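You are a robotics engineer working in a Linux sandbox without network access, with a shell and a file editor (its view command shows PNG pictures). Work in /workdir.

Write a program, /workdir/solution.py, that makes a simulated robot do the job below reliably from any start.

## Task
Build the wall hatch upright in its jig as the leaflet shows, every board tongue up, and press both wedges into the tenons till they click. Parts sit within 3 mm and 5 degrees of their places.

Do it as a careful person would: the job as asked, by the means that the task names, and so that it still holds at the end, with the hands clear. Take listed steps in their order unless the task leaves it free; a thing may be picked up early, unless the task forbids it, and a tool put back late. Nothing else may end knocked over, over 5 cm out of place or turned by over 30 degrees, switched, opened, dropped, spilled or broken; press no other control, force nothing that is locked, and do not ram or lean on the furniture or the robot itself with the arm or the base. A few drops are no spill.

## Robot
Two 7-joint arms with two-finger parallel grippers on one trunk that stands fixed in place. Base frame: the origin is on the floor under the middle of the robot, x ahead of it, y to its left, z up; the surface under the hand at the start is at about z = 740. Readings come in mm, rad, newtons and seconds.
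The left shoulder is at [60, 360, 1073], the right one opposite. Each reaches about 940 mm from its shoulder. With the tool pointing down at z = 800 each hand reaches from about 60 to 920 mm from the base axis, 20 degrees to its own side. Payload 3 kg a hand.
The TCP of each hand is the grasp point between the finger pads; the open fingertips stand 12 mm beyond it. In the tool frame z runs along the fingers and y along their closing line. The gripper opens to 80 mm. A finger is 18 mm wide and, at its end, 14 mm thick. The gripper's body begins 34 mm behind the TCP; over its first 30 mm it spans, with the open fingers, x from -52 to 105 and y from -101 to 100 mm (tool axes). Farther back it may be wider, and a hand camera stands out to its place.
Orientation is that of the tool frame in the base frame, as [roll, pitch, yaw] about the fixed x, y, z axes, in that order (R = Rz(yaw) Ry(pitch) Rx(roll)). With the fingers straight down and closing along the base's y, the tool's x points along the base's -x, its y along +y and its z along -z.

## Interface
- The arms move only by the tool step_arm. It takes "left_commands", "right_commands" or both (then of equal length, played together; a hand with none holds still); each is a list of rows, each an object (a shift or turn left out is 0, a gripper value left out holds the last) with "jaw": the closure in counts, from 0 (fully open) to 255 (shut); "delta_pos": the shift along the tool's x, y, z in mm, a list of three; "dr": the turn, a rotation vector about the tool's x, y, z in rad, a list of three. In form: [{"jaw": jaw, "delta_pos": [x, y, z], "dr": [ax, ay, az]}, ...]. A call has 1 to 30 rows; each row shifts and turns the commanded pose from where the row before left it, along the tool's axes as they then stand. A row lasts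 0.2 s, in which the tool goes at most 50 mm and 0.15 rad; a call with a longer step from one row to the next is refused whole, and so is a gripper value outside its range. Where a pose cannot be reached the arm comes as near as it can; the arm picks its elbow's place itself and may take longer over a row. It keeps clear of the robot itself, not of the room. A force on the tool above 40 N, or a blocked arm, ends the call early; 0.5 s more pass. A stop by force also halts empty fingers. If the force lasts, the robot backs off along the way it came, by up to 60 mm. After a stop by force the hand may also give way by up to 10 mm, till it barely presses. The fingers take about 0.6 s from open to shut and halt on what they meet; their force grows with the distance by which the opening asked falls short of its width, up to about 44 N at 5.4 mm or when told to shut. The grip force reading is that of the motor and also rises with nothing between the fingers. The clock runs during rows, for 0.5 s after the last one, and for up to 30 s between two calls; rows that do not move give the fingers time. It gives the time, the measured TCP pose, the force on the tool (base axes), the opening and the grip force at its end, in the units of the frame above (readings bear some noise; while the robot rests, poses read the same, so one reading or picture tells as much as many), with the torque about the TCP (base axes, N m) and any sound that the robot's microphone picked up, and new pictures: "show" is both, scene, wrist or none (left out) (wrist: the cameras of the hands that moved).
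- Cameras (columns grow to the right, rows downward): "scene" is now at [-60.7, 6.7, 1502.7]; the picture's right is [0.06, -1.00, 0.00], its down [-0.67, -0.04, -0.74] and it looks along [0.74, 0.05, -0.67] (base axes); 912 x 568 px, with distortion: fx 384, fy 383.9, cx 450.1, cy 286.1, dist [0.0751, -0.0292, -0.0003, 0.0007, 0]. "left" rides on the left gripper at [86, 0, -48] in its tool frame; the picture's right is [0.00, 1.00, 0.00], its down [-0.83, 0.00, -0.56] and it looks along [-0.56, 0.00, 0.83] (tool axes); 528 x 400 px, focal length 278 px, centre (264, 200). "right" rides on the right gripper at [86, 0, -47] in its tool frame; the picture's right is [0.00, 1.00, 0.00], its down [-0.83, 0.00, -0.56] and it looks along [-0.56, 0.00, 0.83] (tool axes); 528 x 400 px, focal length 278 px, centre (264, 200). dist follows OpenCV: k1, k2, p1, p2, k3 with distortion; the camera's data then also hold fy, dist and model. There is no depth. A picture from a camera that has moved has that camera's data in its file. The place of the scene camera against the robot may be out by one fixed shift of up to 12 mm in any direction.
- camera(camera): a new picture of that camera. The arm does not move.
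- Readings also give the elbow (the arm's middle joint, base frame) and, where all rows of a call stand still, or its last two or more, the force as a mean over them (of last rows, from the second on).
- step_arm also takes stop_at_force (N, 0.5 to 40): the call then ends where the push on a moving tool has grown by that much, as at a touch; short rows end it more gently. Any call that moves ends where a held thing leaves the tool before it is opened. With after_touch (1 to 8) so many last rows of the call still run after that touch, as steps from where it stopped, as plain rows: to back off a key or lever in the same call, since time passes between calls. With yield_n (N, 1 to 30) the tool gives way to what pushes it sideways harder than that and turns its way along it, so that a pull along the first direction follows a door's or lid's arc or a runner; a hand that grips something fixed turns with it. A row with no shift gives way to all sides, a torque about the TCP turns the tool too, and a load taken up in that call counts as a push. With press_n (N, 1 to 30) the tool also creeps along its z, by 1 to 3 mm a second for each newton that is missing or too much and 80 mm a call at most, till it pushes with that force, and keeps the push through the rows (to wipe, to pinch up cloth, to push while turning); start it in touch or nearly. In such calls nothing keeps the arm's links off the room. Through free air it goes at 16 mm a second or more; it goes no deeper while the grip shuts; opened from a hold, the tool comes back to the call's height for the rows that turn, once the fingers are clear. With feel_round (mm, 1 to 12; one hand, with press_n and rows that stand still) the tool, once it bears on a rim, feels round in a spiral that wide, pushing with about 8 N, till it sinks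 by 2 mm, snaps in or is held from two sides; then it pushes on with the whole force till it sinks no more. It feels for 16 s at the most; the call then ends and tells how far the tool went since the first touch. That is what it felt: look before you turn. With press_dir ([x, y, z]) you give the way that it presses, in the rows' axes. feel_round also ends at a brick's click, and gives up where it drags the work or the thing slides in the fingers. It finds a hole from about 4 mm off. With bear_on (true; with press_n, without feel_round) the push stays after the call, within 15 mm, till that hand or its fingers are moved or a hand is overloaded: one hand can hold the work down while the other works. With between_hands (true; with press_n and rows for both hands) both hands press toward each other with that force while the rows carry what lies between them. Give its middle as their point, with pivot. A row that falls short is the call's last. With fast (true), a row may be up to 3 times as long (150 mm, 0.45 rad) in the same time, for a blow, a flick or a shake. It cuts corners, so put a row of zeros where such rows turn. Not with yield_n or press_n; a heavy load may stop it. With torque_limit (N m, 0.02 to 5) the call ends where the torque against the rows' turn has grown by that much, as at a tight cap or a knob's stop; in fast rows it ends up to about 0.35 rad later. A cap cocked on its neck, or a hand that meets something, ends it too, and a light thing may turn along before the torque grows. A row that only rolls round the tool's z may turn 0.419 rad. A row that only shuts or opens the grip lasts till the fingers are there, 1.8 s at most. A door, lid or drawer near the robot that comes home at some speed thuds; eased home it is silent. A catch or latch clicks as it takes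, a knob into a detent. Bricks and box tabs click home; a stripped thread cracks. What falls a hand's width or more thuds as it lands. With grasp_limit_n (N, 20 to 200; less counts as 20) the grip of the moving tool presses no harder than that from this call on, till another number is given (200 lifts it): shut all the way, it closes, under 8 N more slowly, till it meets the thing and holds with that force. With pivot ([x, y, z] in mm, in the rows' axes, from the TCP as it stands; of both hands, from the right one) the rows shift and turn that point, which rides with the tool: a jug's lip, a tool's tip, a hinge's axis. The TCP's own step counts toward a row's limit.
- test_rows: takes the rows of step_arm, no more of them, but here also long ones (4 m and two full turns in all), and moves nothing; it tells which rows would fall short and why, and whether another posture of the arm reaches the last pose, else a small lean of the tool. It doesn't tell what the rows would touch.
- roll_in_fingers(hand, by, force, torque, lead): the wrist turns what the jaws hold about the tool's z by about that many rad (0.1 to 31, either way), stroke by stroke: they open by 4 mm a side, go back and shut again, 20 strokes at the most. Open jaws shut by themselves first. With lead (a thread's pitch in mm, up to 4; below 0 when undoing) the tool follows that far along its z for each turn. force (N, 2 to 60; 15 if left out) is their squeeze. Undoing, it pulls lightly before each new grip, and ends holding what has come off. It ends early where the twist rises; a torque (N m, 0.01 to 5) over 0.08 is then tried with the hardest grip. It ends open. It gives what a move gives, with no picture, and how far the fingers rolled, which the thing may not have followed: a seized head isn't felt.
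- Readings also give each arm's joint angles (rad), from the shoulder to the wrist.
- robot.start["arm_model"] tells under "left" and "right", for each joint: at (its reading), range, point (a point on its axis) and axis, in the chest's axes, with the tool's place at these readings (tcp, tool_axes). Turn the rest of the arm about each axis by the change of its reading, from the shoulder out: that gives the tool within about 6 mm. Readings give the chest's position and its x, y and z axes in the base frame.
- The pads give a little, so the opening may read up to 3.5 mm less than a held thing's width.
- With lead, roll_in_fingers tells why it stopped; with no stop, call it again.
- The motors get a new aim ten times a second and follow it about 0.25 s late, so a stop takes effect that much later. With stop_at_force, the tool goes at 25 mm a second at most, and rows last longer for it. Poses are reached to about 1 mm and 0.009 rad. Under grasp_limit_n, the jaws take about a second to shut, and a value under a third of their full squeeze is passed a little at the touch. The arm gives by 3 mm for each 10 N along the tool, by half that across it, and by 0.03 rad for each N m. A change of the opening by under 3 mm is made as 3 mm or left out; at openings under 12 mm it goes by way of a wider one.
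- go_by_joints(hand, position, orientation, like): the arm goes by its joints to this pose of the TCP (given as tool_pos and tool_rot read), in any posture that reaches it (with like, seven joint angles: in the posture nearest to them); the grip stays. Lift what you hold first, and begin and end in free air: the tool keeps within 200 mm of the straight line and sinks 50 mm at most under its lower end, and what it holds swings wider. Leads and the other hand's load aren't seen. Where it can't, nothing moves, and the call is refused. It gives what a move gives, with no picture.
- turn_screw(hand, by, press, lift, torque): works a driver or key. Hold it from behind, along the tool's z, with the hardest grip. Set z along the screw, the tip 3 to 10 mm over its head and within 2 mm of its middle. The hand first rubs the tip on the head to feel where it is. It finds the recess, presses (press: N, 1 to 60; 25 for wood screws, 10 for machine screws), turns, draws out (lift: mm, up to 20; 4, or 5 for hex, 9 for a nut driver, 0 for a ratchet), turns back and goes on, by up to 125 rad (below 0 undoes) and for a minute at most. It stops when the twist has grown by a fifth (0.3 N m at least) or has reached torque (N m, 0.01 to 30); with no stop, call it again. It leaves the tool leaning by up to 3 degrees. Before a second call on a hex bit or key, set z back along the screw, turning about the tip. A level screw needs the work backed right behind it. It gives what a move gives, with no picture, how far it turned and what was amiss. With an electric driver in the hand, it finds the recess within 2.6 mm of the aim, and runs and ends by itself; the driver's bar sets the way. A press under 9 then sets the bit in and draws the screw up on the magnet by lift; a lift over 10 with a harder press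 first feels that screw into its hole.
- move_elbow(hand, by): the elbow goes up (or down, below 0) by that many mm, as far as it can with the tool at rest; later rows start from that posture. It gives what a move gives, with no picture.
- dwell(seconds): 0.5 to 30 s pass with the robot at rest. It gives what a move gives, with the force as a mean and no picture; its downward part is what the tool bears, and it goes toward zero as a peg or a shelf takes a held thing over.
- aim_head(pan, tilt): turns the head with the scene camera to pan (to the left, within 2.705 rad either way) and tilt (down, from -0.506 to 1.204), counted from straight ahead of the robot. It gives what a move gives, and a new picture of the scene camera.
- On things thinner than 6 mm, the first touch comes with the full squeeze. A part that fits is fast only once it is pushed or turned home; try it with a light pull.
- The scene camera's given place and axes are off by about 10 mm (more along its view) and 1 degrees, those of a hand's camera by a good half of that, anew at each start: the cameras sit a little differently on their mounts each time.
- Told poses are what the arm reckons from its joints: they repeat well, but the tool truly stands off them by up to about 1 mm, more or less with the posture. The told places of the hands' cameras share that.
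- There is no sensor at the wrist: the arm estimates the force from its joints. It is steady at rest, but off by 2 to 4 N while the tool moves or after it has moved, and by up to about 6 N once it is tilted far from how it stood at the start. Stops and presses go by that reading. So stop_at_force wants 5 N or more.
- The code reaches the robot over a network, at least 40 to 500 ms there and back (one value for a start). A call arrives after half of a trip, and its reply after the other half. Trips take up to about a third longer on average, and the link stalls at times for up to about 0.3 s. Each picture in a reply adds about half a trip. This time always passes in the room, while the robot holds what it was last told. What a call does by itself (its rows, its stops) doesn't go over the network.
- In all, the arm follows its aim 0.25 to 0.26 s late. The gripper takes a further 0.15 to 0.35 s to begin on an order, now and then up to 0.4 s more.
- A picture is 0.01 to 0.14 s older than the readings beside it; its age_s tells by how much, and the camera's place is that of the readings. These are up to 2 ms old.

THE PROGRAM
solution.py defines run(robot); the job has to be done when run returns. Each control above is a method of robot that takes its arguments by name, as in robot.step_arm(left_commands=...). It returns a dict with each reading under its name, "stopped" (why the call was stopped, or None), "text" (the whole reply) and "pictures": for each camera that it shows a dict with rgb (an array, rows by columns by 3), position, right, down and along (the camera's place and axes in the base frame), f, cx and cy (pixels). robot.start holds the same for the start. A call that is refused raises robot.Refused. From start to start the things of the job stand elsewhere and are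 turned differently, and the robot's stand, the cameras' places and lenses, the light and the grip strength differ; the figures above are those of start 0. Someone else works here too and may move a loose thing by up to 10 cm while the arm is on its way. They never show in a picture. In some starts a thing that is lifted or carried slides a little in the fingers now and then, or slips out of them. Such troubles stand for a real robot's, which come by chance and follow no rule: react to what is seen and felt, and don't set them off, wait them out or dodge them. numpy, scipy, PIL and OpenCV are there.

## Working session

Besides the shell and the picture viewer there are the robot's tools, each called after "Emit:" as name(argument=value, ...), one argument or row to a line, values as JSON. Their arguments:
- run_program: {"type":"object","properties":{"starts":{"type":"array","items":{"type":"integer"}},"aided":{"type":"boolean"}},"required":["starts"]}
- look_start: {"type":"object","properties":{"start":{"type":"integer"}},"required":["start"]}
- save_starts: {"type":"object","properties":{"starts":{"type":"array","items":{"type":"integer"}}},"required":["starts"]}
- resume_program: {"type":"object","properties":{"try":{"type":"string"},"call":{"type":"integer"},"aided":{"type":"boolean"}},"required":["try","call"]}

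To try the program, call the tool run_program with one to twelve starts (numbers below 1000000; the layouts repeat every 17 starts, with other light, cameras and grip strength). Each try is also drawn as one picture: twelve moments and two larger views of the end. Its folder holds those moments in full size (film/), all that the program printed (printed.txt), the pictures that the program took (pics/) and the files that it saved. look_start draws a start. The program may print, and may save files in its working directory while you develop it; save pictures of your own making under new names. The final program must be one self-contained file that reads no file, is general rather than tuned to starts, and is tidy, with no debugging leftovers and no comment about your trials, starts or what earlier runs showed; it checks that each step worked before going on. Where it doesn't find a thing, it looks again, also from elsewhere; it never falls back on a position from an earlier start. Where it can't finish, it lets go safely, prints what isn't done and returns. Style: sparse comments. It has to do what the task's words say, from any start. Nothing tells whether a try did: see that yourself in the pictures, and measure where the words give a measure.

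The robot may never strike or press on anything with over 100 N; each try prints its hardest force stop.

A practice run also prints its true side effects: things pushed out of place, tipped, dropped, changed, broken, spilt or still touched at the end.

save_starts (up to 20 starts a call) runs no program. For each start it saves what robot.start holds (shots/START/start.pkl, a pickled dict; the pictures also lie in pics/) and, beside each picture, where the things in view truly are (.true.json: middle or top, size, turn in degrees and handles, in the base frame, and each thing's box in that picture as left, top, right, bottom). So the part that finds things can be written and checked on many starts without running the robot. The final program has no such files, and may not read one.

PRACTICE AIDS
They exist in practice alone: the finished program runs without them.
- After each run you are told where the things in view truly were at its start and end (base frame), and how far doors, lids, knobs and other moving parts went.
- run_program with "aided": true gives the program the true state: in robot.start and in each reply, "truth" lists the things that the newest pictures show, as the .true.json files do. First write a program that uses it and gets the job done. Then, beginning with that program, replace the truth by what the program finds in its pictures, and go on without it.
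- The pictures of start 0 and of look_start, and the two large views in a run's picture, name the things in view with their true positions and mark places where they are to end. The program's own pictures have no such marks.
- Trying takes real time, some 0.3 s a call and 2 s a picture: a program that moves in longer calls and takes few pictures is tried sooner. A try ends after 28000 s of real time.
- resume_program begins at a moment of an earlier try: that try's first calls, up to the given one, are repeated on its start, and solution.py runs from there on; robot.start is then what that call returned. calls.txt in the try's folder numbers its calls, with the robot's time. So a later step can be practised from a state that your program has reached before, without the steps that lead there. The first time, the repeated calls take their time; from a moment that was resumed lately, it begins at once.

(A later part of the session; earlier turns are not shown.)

View /workdir/v/all_scene.png

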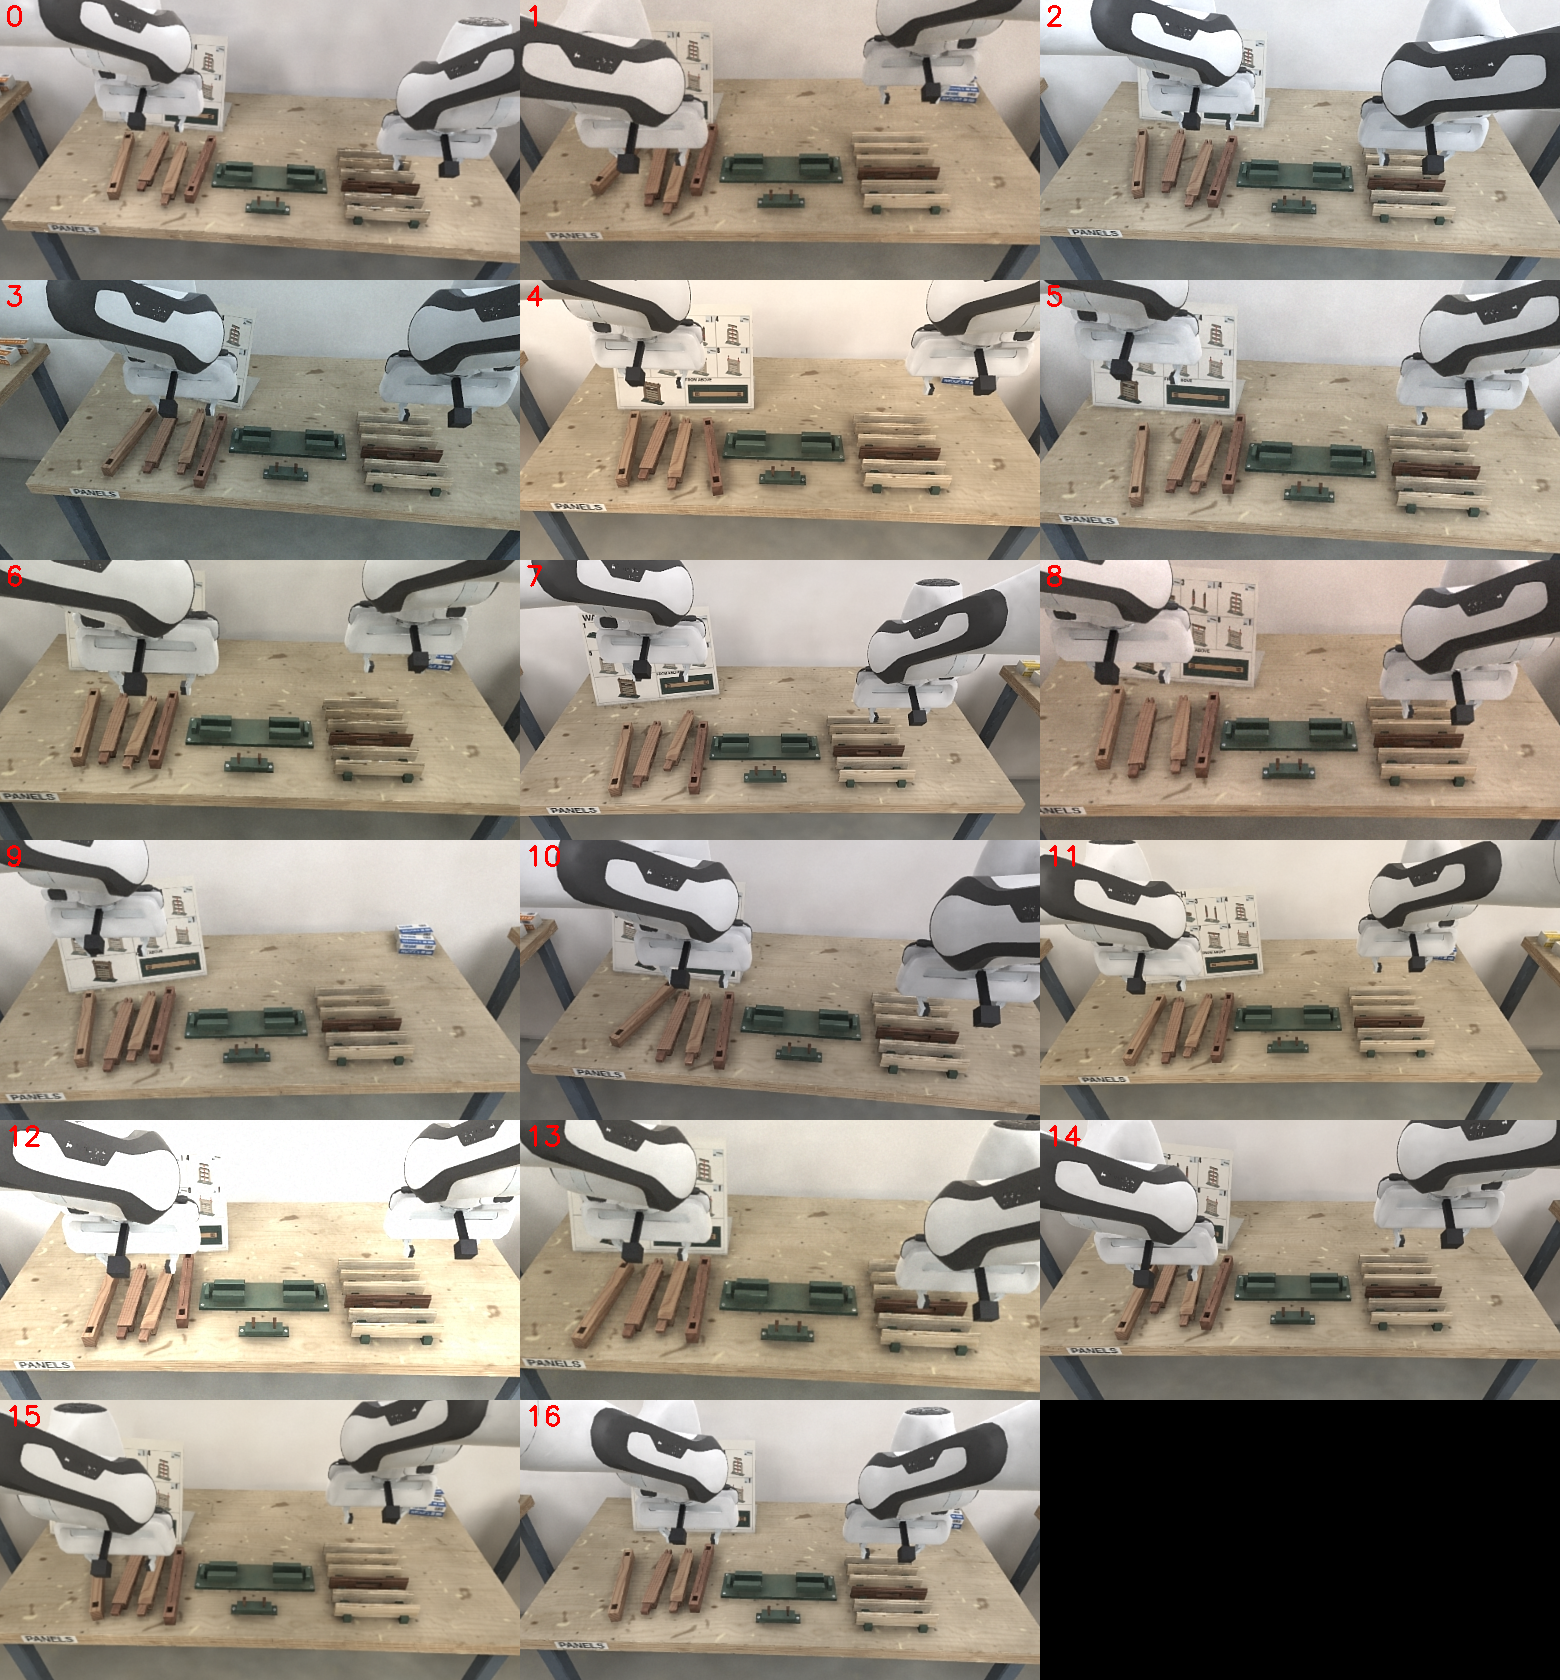

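```bash
cd /workdir; cat > lib0.py <<'EOF'
import numpy as np, cv2, pickle
from scipy.spatial.transform import Rotation as Rot

DOWN = np.diag([-1.0, 1.0, -1.0])
def rx(a): return Rot.from_euler('x', a, degrees=True).as_matrix()
def ry(a): return Rot.from_euler('y', a, degrees=True).as_matrix()
def rz(a): return Rot.from_euler('z', a, degrees=True).as_matrix()

class Bot:
    def __init__(s, robot):
        s.r = robot
        s.last = robot.start
        s.cmd = {h: s.pose(h) for h in ('left', 'right')}
        s.n = 0
    def pose(s, h):
        return np.array(s.last[h + '_tool_pos'], float), Rot.from_euler('xyz', s.last[h + '_tool_rot']).as_matrix()
    def rows(s, h, p, R, v=40, w=0.13, start=None):
        p0, R0 = start or s.cmd[h]
        p = np.array(p, float)
        rv = Rot.from_matrix(R0.T @ R).as_rotvec()
        n = int(max(1, np.ceil(np.linalg.norm(p - p0) / v), np.ceil(np.linalg.norm(rv) / w)))
        out = []
        for i in range(n):
            Ri = R0 @ Rot.from_rotvec(rv * i / n).as_matrix()
            out.append({'delta_pos': (Ri.T @ (p - p0) / n).tolist(), 'dr': (rv / n).tolist()})
        return out
    def go(s, h, p, R=None, v=40, w=0.13, jaw=None, **kw):
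        R = s.cmd[h][1] if R is None else R
        rows = s.rows(h, p, R, v, w)
        if jaw is not None: rows[0]['jaw'] = jaw
        for i in range(0, len(rows), 30):
            s.last = s.r.step_arm(**{h + '_commands': rows[i:i + 30]}, **kw)
            if s.last['stopped']: break
        q, Q = s.pose(h)
        print(h, 'go', np.round(p, 1), 'at', q, 'err', np.round(q - p, 1), np.round(Rot.from_matrix(Q @ R.T).as_rotvec(degrees=True), 2), 'F', s.last[h + '_wrist_force'], 'w', s.last[h + '_width'], s.last['stopped'], 'J', s.last[h + '_joint angles'])
        s.cmd[h] = (q, Q) if s.last['stopped'] else (np.array(p, float), R)
        return s.last
    def snap(s, cam, name):
        r = s.r.camera(camera=cam)
        pickle.dump(r, open(name + '.pkl', 'wb'))
        return r
EOF
cat > exp1.py <<'EOF'
def run(robot):
    b = Bot(robot)
    b.go('right', [500, -420, 1080], DOWN)
    b.go('left', [600, 330, 1050], DOWN)
    b.go('left', [820, 330, 1000], ry(-40) @ DOWN)
    b.snap('left', 'leaf0')
    b.go('left', [900, 400, 1020], ry(-40) @ DOWN)
    b.snap('left', 'leaf1')
    b.go('left', [900, 280, 1020], ry(-40) @ DOWN)
    b.snap('left', 'leaf2')
    b.go('left', [750, 320, 950], ry(20) @ DOWN)
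    b.snap('left', 'parts0')
    b.go('left', [700, 250, 850], DOWN)
    b.snap('left', 'parts1')
    b.go('left', [850, 250, 850], ry(20) @ DOWN)
    b.snap('left', 'parts2')
    b.go('left', [750, 400, 850], ry(20) @ DOWN)
    b.snap('left', 'parts3')
    b.go('left', [780, 0, 900], ry(20) @ DOWN)
    b.snap('left', 'jig0')
    b.go('left', [760, 80, 830], DOWN)
    b.snap('left', 'jig1')
    b.go('left', [650, 0, 820], DOWN)
    b.snap('left', 'wedge0')
    b.go('left', [500, 450, 1080], DOWN)
    b.go('right', [650, -305, 850], DOWN)
    b.snap('right', 'rack0')
    b.go('right', [780, -305, 900], ry(25) @ DOWN)
    b.snap('right', 'rack1')
    b.go('right', [500, -420, 1080], DOWN)
    b.snap('scene', 'scene')
    print(b.last['text'])
EOF
cat lib0.py exp1.py > solution.py
```

```text
(no output)
```

Emit:
run_program(
  starts=[0],
)

```text
start 0: the program ran to its end; ended at 41 s after 29 calls; force stops 0; side effects: none; picture: runs/003_start0/film.png
truly, at the start (base frame, mm): tongued rail middle [807.0, 203.0, 760.0], turned -5.0 degrees; grooved rail middle [801.0, 440.0, 757.0], turned 8.0 degrees; grooved stile middle [786.0, 277.0, 753.0], turned -89.0 degrees; grooved stile middle [835.0, 350.0, 753.0], turned -91.0 degrees; pale hatch board middle [645.0, -305.0, 769.0], turned -90.0 degrees; pale hatch board middle [695.0, -305.0, 769.0], turned -90.0 degrees; pale hatch board middle [795.0, -305.0, 769.0], turned -90.0 degrees; pale hatch board middle [845.0, -305.0, 769.0], turned -90.0 degrees; slotted hatch board middle [745.0, -305.0, 769.0], turned -90.0 degrees; pale hatch board middle [895.0, -305.0, 769.0], turned -90.0 degrees; tenon wedge middle [660.0, 25.0, 765.0], turned -90.0 degrees; tenon wedge middle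 [660.0, -25.0, 765.0], turned -90.0 degrees
truly, at the end (base frame, mm): tongued rail middle [807.0, 203.0, 760.0], turned -5.0 degrees; grooved rail middle [801.0, 440.0, 757.0], turned 8.0 degrees; grooved stile middle [786.0, 277.0, 753.0], turned -89.0 degrees; grooved stile middle [835.0, 350.0, 753.0], turned -91.0 degrees; pale hatch board middle [645.0, -305.0, 769.0], turned -90.0 degrees; pale hatch board middle [695.0, -305.0, 769.0], turned -90.0 degrees; pale hatch board middle [795.0, -305.0, 769.0], turned -90.0 degrees; pale hatch board middle [845.0, -305.0, 769.0], turned -90.0 degrees; slotted hatch board middle [745.0, -305.0, 769.0], turned -90.0 degrees; pale hatch board middle [895.0, -305.0, 769.0], turned -90.0 degrees; tenon wedge middle [660.0, 25.0, 765.0], turned -90.0 degrees; tenon wedge middle [660.0, -25.0, 765.0], turned -90.0 degrees
 [0.09 0.29 0.21] F [-0.8, -0.2, 0.1] w 80.0 None J [0.154, 0.59, 0.017, 1.824, -0.017, 0.733, 0.185]
left go [850 250 850] at [805.4 249.8 850.5] err [-44.6  -0.2   0.5] [-0.2  -5.79 -0.03] F [-2.5, 1.1, 1.6] w 80.0 None J [0.127, 1.271, 0.03, 0.552, 0.009, 1.566, 0.136]
left go [750 400 850] at [705.6 399.5 840. ] err [-44.4  -0.5 -10. ] [-0.31 -5.79  0.  ] F [-3.4, 0.4, 0.9] w 80.0 None J [-0.047, 0.719, -0.014, 1.58, -0.002, 1.089, -0.059]
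left go [780   0 900] at [729.7   2.6 892.4] err [-50.3   2.6  -7.6] [-0.09 -5.79  0.06] F [-2.3, 0.2, 1.1] w 80.0 None J [0.435, 1.283, 0.093, 0.429, 0.024, 1.651, 0.471]
left go [760  80 830] at [716.6  82.7 821. ] err [-43.4   2.7  -9. ] [-0.1  -5.79 -0.1 ] F [-1.0, 1.4, 1.5] w 80.0 None J [0.368, 0.782, 0.042, 1.597, -0.106, 0.672, 0.475]
left go [650   0 820] at [608.9   2.4 800.1] err [-41.1   2.4 -19.9] [-0.09 -6.02 -0.04] F [-0.9, 0.5, 0.7] w 80.0 None J [0.557, 0.679, 0.026, 1.855, -0.147, 0.524, 0.698]
left go [ 500  450 1080] at [ 433.6  451.7 1043.5] err [-66.4   1.7 -36.5] [-0.1  -5.79 -0.1 ] F [-0.9, -0.6, -0.1] w 80.0 None J [0.052, -0.548, -0.3, 2.688, -0.169, 0.888, -0.115]
right go [ 650 -305  850] at [ 650.6 -303.7  849.6] err [ 0.6  1.3 -0.4] [-0.02  0.   -0.03] F [-0.8, -0.9, -0.4] w 80.0 None J [0.105, 0.457, -0.01, 2.059, 0.009, 0.623, 0.089]
right go [ 780 -305  900] at [ 774.2 -304.7  897.8] err [-5.8  0.3 -2.2] [-0.24 -1.57  0.02] F [-0.9, 0.8, 0.3] w 80.0 None J [0.061, 1.255, 0.031, 0.45, -0.003, 1.843, 0.077]
right go [ 500 -420 1080] at [ 489.1 -420.3 1069.5] err [-10.9  -0.3 -10.5] [ 0.21 -1.43  0.21] F [0.7, -0.6, -0.9] w 80.0 None J [-0.052, -0.358, -0.084, 2.459, -0.028, 1.016, -0.12]
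clock: 40.3
left_tool_pos: [433.7, 452.0, 1043.3]
left_tool_rot: [-3.138, 0.101, 3.14]
left_wrist_force: [-0.3, 1.2, -0.1]
left_torque: [-0.08, -0.03, 0.22]
left_width: 80.0
left_finger_force: 0.0
left_joint angles: [0.052, -0.55, -0.302, 2.69, -0.169, 0.89, -0.117]
left_elbow: [-36.0, 389.9, 1384.0]
right_tool_pos: [489.1, -420.3, 1069.5]
right_tool_rot: [3.138, 0.025, -3.138]
right_wrist_force: [0.7, -0.6, -0.9]
right_torque: [0.15, 0.09, -0.06]
right_width: 80.0
right_finger_force: 0.0
right_joint angles: [-0.052, -0.358, -0.084, 2.459, -0.028, 1.016, -0.12]
right_elbow: [26.2, -365.0, 1397.9]
right joints allow a turn about the tool's z of: [2.269, -4.363]
chest position: [0.4, -0.1, 1073.1]
chest axes: [[1.0, -0.0001, -0.0004], [0.0001, 1.0, 0.0], [0.0004, 0.0, 1.0]]
head pan, tilt: [0.065, 0.738]
```

```bash
cd /workdir; cat runs/003_start0/printed.txt | head -8; ls runs/003_start0 runs/003_start0/*/; cat runs/003_start0/calls.txt | head; python3 -c "
import pickle,numpy as np,cv2
def L(n): return pickle.load(open(f'runs/003_start0/{n}.pkl','rb'))['pictures']
def im(n):
    p=list(L(n).values())[0]
    return cv2.resize(p['rgb'][::-1,::-1],None,fx=2,fy=2,interpolation=cv2.INTER_CUBIC)
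cv2.imwrite('v/leaf.png',np.vstack([im('leaf0'),im('leaf1')])[:,:,::-1])
"
```

```text
right go [ 500 -420 1080] at [ 500.3 -419.6 1080.6] err [0.3 0.4 0.6] [ 0.09 -0.29 -0.03] F [0.8, -0.4, 0.0] w 80.0 None J [-0.012, -0.323, -0.115, 2.391, -0.038, 1.066, -0.105]
left go [ 600  330 1050] at [ 599.4  331.  1050.2] err [-0.6  1.   0.2] [-0.09  0.11 -0.09] F [-0.3, -0.2, -0.2] w 80.0 None J [0.056, 0.0, -0.003, 2.126, 0.003, 1.018, 0.049]
left go [ 820  330 1000] at [820.2 330.5 999.2] err [ 0.2  0.5 -0.8] [-0.02  0.24 -0.11] F [0.7, -1.3, -2.0] w 80.0 None J [0.072, 0.511, -0.042, 1.826, -0.059, 0.112, 0.099]
left go [ 900  400 1020] at [ 899.3  400.9 1020.3] err [-0.7  0.9  0.3] [-0.02  0.24 -0.11] F [2.5, -1.0, -0.1] w 80.0 None J [-0.106, 0.724, 0.073, 1.403, -0.007, 0.323, -0.066]
left go [ 900  280 1020] at [ 899.5  279.8 1019.8] err [-0.5 -0.2 -0.2] [ 0.02  0.12 -0.08] F [1.6, -0.3, 0.3] w 80.0 None J [0.145, 0.735, -0.066, 1.386, -0.086, 0.33, 0.182]
left go [750 320 950] at [749.  320.1 951.2] err [-1.   0.1  1.2] [-0.09 -0.29  0.12] F [-3.2, 0.4, 0.8] w 80.0 None J [0.045, 0.824, 0.009, 1.091, 0.014, 1.571, 0.054]
left go [700 250 850] at [699.1 250.2 850.7] err [-0.9  0.2  0.7] [0.09 0.29 0.21] F [-0.8, -0.2, 0.1] w 80.0 None J [0.154, 0.59, 0.017, 1.824, -0.017, 0.733, 0.185]
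left go [850 250 850] at [805.4 249.8 850.5] err [-44.6  -0.2   0.5] [-0.2  -5.79 -0.03] F [-2.5, 1.1, 1.6] w 80.0 None J [0.127, 1.271, 0.03, 0.552, 0.009, 1.566, 0.136]
runs/003_start0:
calls.txt
film
film.png
jig0.pkl
jig1.pkl
leaf0.pkl
leaf1.pkl
leaf2.pkl
parts0.pkl
parts1.pkl
parts2.pkl
parts3.pkl
pics
printed.txt
rack0.pkl
rack1.pkl
scene.pkl
solution.py
wedge0.pkl

runs/003_start0/film/:
00_0s.png
01_5s.png
02_5s.png
03_12s.png
04_18s.png
05_25s.png
06_25s.png
07_32s.png
08_37s.png
09_41s.png
10_41s.png
11_41s.png

runs/003_start0/pics/:
000_left.json
000_left.png
000_right.json
000_right.png
000_scene.json
000_scene.png
004_left.json
004_left.png
007_left.json
007_left.png
009_left.json
009_left.png
012_left.json
012_left.png
014_left.json
014_left.png
016_left.json
016_left.png
019_left.json
019_left.png
021_left.json
021_left.png
024_left.json
024_left.png
026_left.json
026_left.png
030_right.json
030_right.png
032_right.json
032_right.png
035_scene.json
035_scene.png
1 1.5 s step_arm
2 2.9 s step_arm
3 5.0 s step_arm
4 5.2 s camera
5 6.8 s step_arm
6 7.0 s camera
7 8.8 s step_arm
8 9.0 s camera
9 11.8 s step_arm
10 12.1 s camera
```

View /workdir/v/leaf.png

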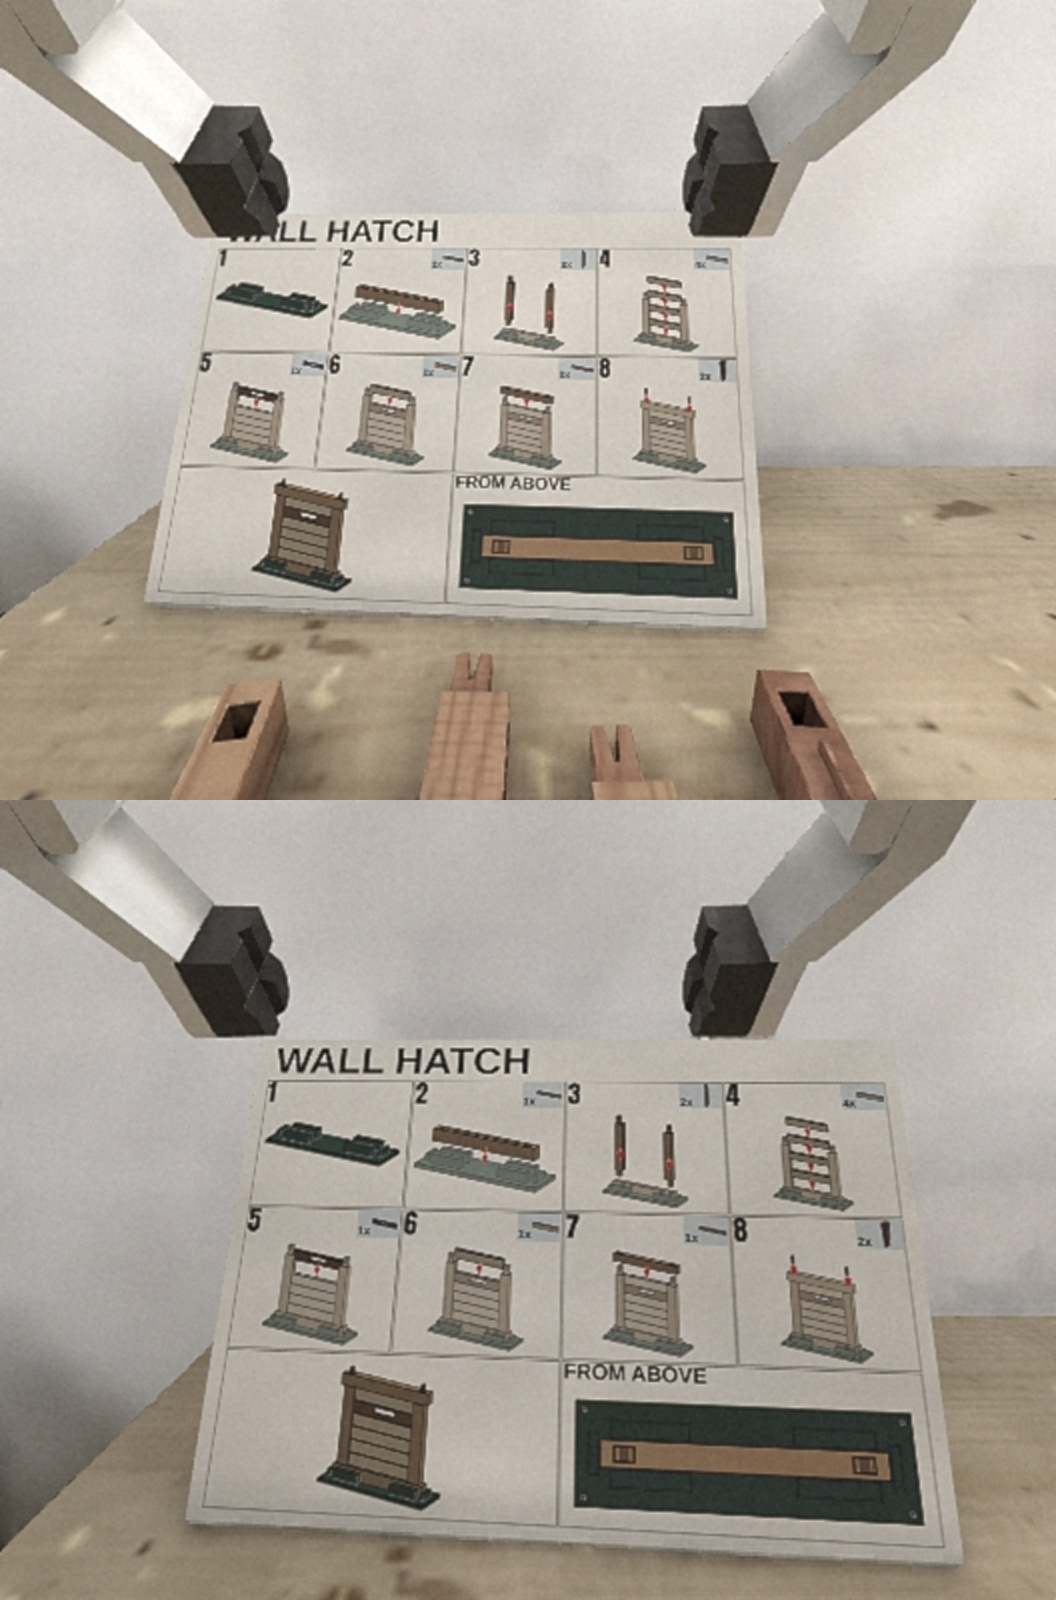

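```bash
cd /workdir; cat > show.py <<'EOF'
import pickle,numpy as np,cv2,sys
def im(path,k=2):
    p=list(pickle.load(open(path,'rb'))['pictures'].values())[0]
    a=p['rgb']
    if a.shape[0]==400: a=a[::-1,::-1]
    return cv2.resize(a,None,fx=k,fy=k,interpolation=cv2.INTER_CUBIC)
if __name__=='__main__':
    d=sys.argv[1]; out=sys.argv[2]; names=sys.argv[3:]
    k=2 if len(names)<=2 else 1.5
    ims=[im(f'{d}/{n}.pkl',k) for n in names]
    if len(ims)<=2: o=np.vstack(ims)
    else:
        if len(ims)%2: ims.append(ims[0]*0)
        o=np.vstack([np.hstack(ims[i:i+2]) for i in range(0,len(ims),2)])
    cv2.imwrite(f'v/{out}.png',o[:,:,::-1])
EOF
python3 show.py runs/003_start0 a parts0 parts1 parts2 parts3; python3 show.py runs/003_start0 b jig0 jig1 wedge0 rack0 rack1
```

```text
(no output)
```

View /workdir/v/a.png

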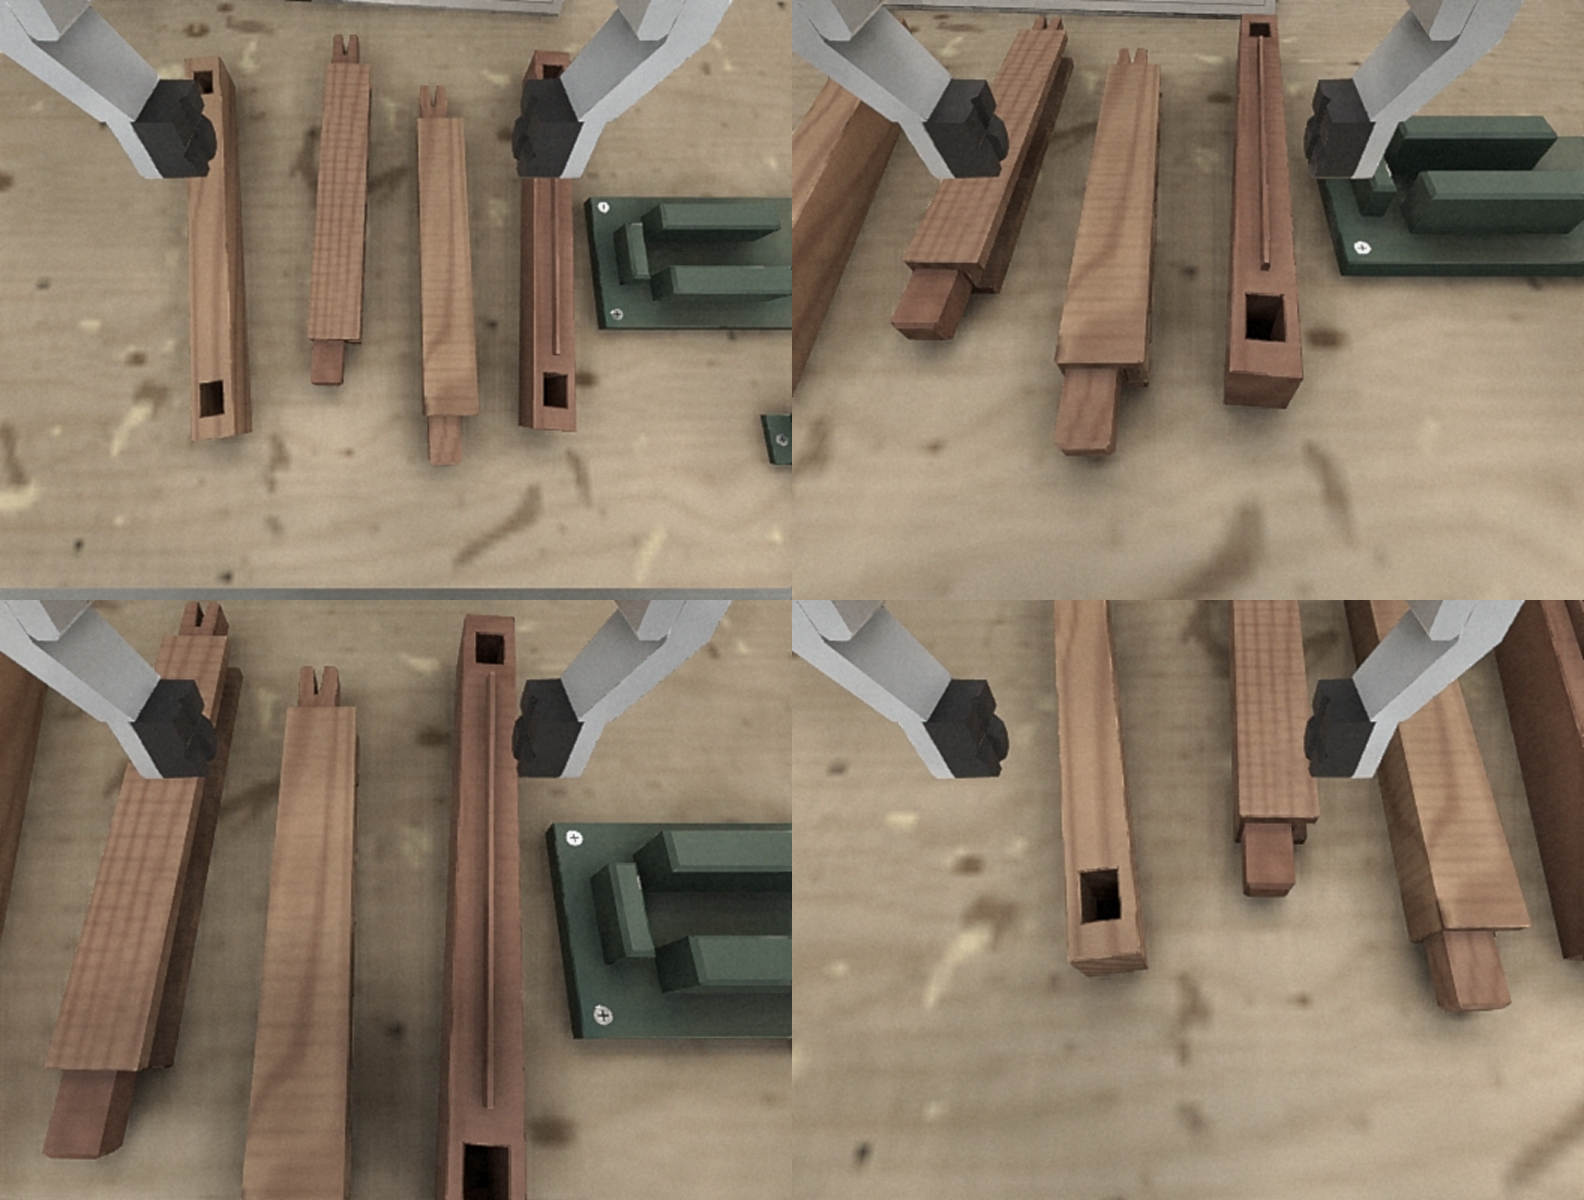

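View /workdir/v/b.png

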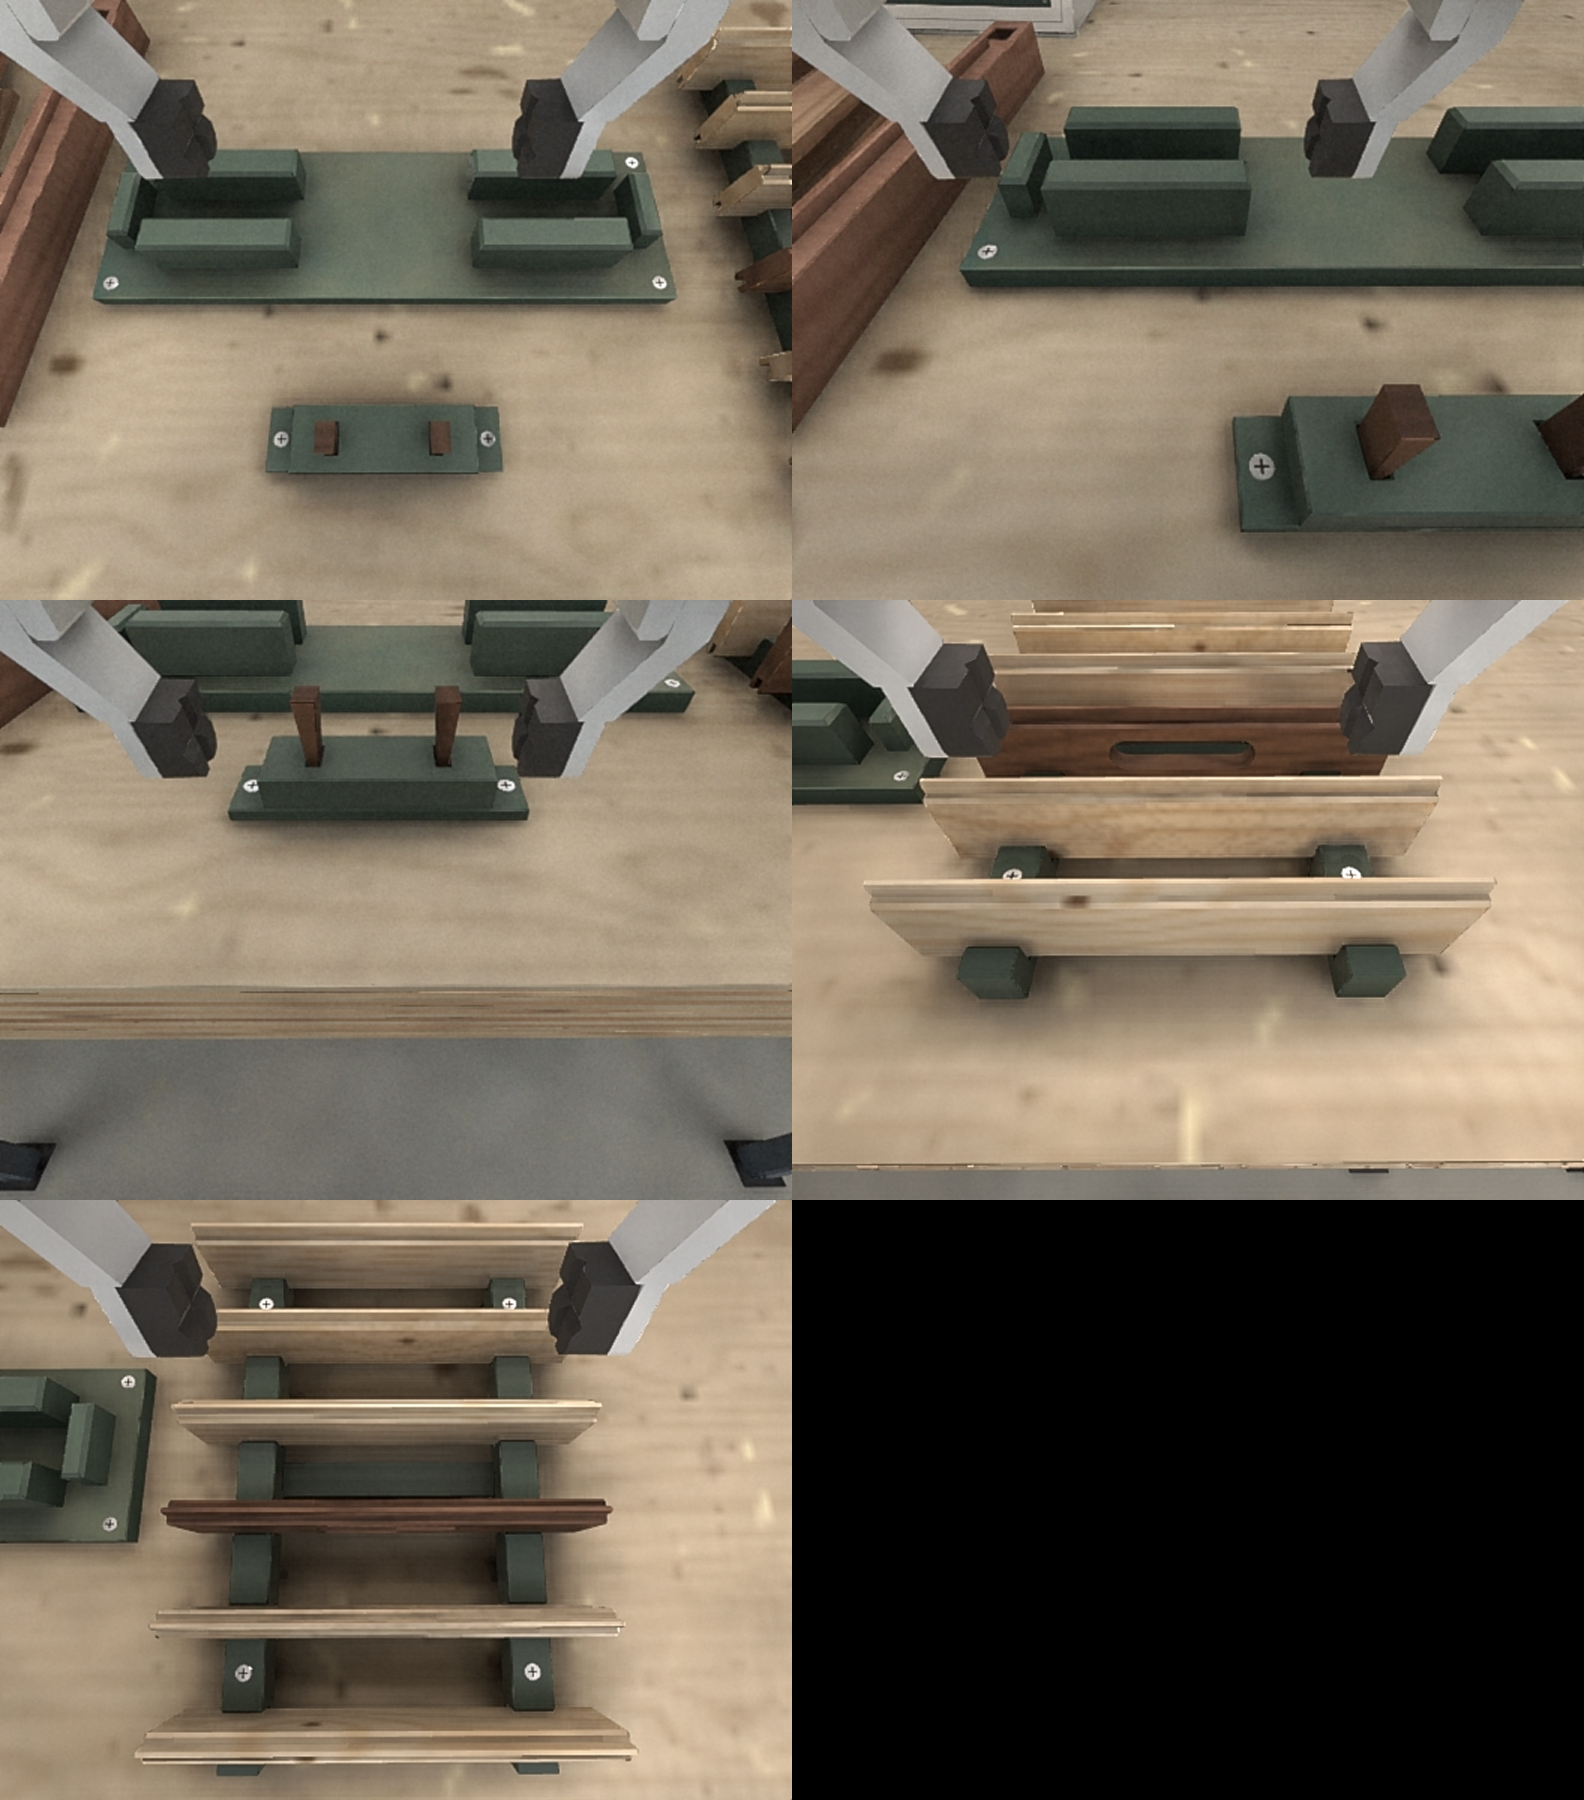

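```bash
cd /workdir; cat >> lib0.py <<'EOF'

CAM_P = np.array([86.0, 0, -48])
CAM_A = np.array([-0.5615, 0, 0.8274])
def view(target, dist, R):
    return np.array(target, float) - R @ (CAM_P + dist * CAM_A), R
EOF
cat > exp2.py <<'EOF'
def run(robot):
    b = Bot(robot)
    print(robot.start.get('truth'))
    b.go('right', [450, -450, 1080], DOWN)
    k = 0
    def shot(h, t, d, R):
        nonlocal k
        b.go(h, *view(t, d, R))
        b.snap(h, f'{h[0]}{k:02d}'); k += 1
    shot('left', [740, 0, 750], 260, rz(-20) @ ry(10) @ DOWN)
    shot('left', [740, 0, 750], 230, rz(-70) @ ry(-10) @ DOWN)
    shot('left', [740, 0, 750], 230, rz(0) @ ry(-20) @ DOWN)
    shot('left', [740, 0, 750], 230, rz(40) @ ry(0) @ DOWN)
    shot('left', [760, 100, 750], 200, rz(70) @ ry(20) @ DOWN)
    shot('left', [780, 120, 750], 170, rz(0) @ ry(10) @ DOWN)
    shot('left', [780, 120, 750], 170, rz(-80) @ ry(10) @ DOWN)
    shot('left', [690, 215, 770], 140, rz(0) @ ry(30) @ DOWN)
    shot('left', [670, 275, 760], 150, rz(0) @ ry(30) @ DOWN)
    shot('left', [670, 275, 760], 150, rz(0) @ ry(-20) @ DOWN)
    shot('left', [690, 350, 760], 160, rz(70) @ ry(0) @ DOWN)
    shot('left', [690, 425, 770], 140, rz(0) @ ry(30) @ DOWN)
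    shot('left', [800, 320, 760], 280, rz(0) @ ry(20) @ DOWN)
    shot('left', [830, 320, 760], 240, rz(80) @ ry(0) @ DOWN)
    shot('left', [830, 320, 760], 240, rz(-80) @ ry(0) @ DOWN)
    shot('left', [900, 275, 760], 160, rz(0) @ ry(0) @ DOWN)
    shot('left', [700, 320, 760], 200, rz(0) @ ry(-35) @ DOWN)
    shot('left', [660, 10, 770], 140, rz(0) @ ry(-20) @ DOWN)
    shot('left', [660, 10, 770], 140, rz(-80) @ ry(-10) @ DOWN)
    b.go('left', [700, 200, 950], DOWN)
    p = np.array([700, 200, 950.])
    for d in ([.3, 0, 0], [.3, 0, 0], [.3, 0, 0], [.3, 0, 0], [.3, 0, 0], [-.3, 0, 0], [-.3, 0, 0], [-.3, 0, 0], [-.3, 0, 0], [0, 0, 0], [0, 0, -1], [0, 0, -1], [0, 0, -5], [0, 0, -5], [0, 0, 5], [0, 5, 0], [0, -5, 0], [0, 0, 0]):
        p = p + d
        b.go('left', p)
    b.go('left', [450, 450, 1080], DOWN)
    shot('right', [740, 0, 750], 260, rz(20) @ ry(10) @ DOWN)
    shot('right', [740, 0, 750], 230, rz(70) @ ry(-10) @ DOWN)
    shot('right', [740, 0, 750], 230, rz(0) @ ry(-20) @ DOWN)
    shot('right', [740, 0, 750], 230, rz(-40) @ ry(0) @ DOWN)
    shot('right', [760, -100, 750], 200, rz(-70) @ ry(20) @ DOWN)
    shot('right', [670, -205, 770], 150, rz(-85) @ ry(-20) @ DOWN)
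    shot('right', [670, -400, 770], 150, rz(85) @ ry(-20) @ DOWN)
    shot('right', [770, -305, 770], 280, rz(0) @ ry(20) @ DOWN)
    shot('right', [770, -305, 770], 250, rz(85) @ ry(10) @ DOWN)
    shot('right', [645, -230, 770], 150, rz(0) @ ry(-20) @ DOWN)
    print(b.last.get('truth'))
EOF
cat lib0.py exp2.py > solution.py
```

```text
(no output)
```

Emit:
run_program(
  starts=[0],
  aided=true,
)

```text
start 0: the program ran to its end; ended at 123 s after 79 calls; force stops 0; side effects: none; picture: runs/004_start0/film.png
truly, at the start (base frame, mm): tongued rail middle [807.0, 203.0, 760.0], turned -5.0 degrees; grooved rail middle [801.0, 440.0, 757.0], turned 8.0 degrees; grooved stile middle [786.0, 277.0, 753.0], turned -89.0 degrees; grooved stile middle [835.0, 350.0, 753.0], turned -91.0 degrees; pale hatch board middle [645.0, -305.0, 769.0], turned -90.0 degrees; pale hatch board middle [695.0, -305.0, 769.0], turned -90.0 degrees; pale hatch board middle [795.0, -305.0, 769.0], turned -90.0 degrees; pale hatch board middle [845.0, -305.0, 769.0], turned -90.0 degrees; slotted hatch board middle [745.0, -305.0, 769.0], turned -90.0 degrees; pale hatch board middle [895.0, -305.0, 769.0], turned -90.0 degrees; tenon wedge middle [660.0, 25.0, 765.0], turned -90.0 degrees; tenon wedge middle [660.0, -25.0, 765.0], turned -90.0 degrees
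truly, at the end (base frame, mm): tongued rail middle [807.0, 203.0, 760.0], turned -5.0 degrees; grooved rail middle [801.0, 440.0, 757.0], turned 8.0 degrees; grooved stile middle [786.0, 277.0, 753.0], turned -89.0 degrees; grooved stile middle [835.0, 350.0, 753.0], turned -91.0 degrees; pale hatch board middle [645.0, -305.0, 769.0], turned -90.0 degrees; pale hatch board middle [695.0, -305.0, 769.0], turned -90.0 degrees; pale hatch board middle [795.0, -305.0, 769.0], turned -90.0 degrees; pale hatch board middle [845.0, -305.0, 769.0], turned -90.0 degrees; slotted hatch board middle [745.0, -305.0, 769.0], turned -90.0 degrees; pale hatch board middle [895.0, -305.0, 769.0], turned -90.0 degrees; tenon wedge middle [660.0, 25.0, 765.0], turned -90.0 degrees; tenon wedge middle [660.0, -25.0, 765.0], turned -90.0 degrees
, -0.03, 0.819, 1.897]
right go [ 667.9 -424.3  842.1] at [ 668.1 -424.2  841.2] err [ 0.2  0.1 -0.9] [-0.15  0.26  0.38] F [-0.7, 1.4, -1.3] w 80.0 None J [-1.021, 0.819, 0.899, 1.941, -0.405, 0.74, -1.457]
right go [ 765.9 -305.   967. ] at [ 766.2 -304.8  965.6] err [ 0.3  0.2 -1.4] [-0.02 -0.   -0.08] F [-0.3, 0.8, -1.4] w 80.0 None J [-0.138, 0.977, 0.436, 0.846, -0.298, 1.721, 0.19]
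right go [ 767.7 -330.9  935.9] at [ 768.1 -330.2  935. ] err [ 0.4  0.7 -0.9] [-0.15 -0.08  0.31] F [-1.0, -0.3, -0.5] w 80.0 None J [-0.394, 0.756, 0.641, 1.45, -0.654, 1.169, -1.077]
right go [ 620.6 -230.   842.1] at [ 620.8 -229.3  842.2] err [0.2 0.7 0.1] [0.09 0.   0.12] F [1.0, -0.6, -0.8] w 80.0 None J [-0.012, 0.421, 0.157, 2.279, -0.81, 0.141, 0.904]
[{'name': 'tongued rail', 'centre': [807.0, 203.0, 760.0], 'size': [280.0, 26.0, 40.0], 'yaw': -5.0, 'tilt': 0, 'foot_top_z': [740.0, 779.0]}, {'name': 'grooved rail', 'centre': [801.0, 440.0, 757.0], 'size': [280.0, 26.0, 34.0], 'yaw': 8.0, 'tilt': 0, 'foot_top_z': [740.0, 774.0]}, {'name': 'grooved stile', 'centre': [786.0, 277.0, 753.0], 'size': [34.0, 26.0, 281.0], 'yaw': -89.0, 'tilt': 90, 'foot_top_z': [740.0, 766.0]}, {'name': 'grooved stile', 'centre': [835.0, 350.0, 753.0], 'size': [34.0, 26.0, 281.0], 'yaw': -91.0, 'tilt': 90, 'foot_top_z': [740.0, 766.0]}, {'name': 'pale hatch board', 'centre': [645.0, -305.0, 769.0], 'size': [204.0, 12.0, 42.0], 'yaw': -90.0, 'tilt': 0, 'foot_top_z': [748.0, 789.0]}, {'name': 'pale hatch board', 'centre': [695.0, -305.0, 769.0], 'size': [204.0, 12.0, 42.0], 'yaw': -90.0, 'tilt': 0, 'foot_top_z': [748.0, 789.0]}, {'name': 'pale hatch board', 'centre': [795.0, -305.0, 769.0], 'size': [204.0, 12.0, 42.0], 'yaw': -90.0, 'tilt': 0, 'foot_top_z': [748.0, 789.0]}, {'name': 'pale hatch board', 'centre': [845.0, -305.0, 769.0], 'size': [204.0, 12.0, 42.0], 'yaw': -90.0, 'tilt': 0, 'foot_top_z': [748.0, 789.0]}, {'name': 'slotted hatch board', 'centre': [745.0, -305.0, 769.0], 'size': [204.0, 12.0, 42.0], 'yaw': -90.0, 'tilt': 0, 'foot_top_z': [748.0, 789.0]}, {'name': 'pale hatch board', 'centre': [895.0, -305.0, 769.0], 'size': [204.0, 12.0, 42.0], 'yaw': -90.0, 'tilt': 0, 'foot_top_z':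 [748.0, 789.0]}, {'name': 'tenon wedge', 'centre': [660.0, 25.0, 765.0], 'size': [8.0, 13.0, 38.0], 'yaw': -90.0, 'tilt': 0, 'foot_top_z': [746.0, 784.0]}, {'name': 'tenon wedge', 'centre': [660.0, -25.0, 765.0], 'size': [8.0, 13.0, 38.0], 'yaw': -90.0, 'tilt': 0, 'foot_top_z': [746.0, 784.0]}]
```

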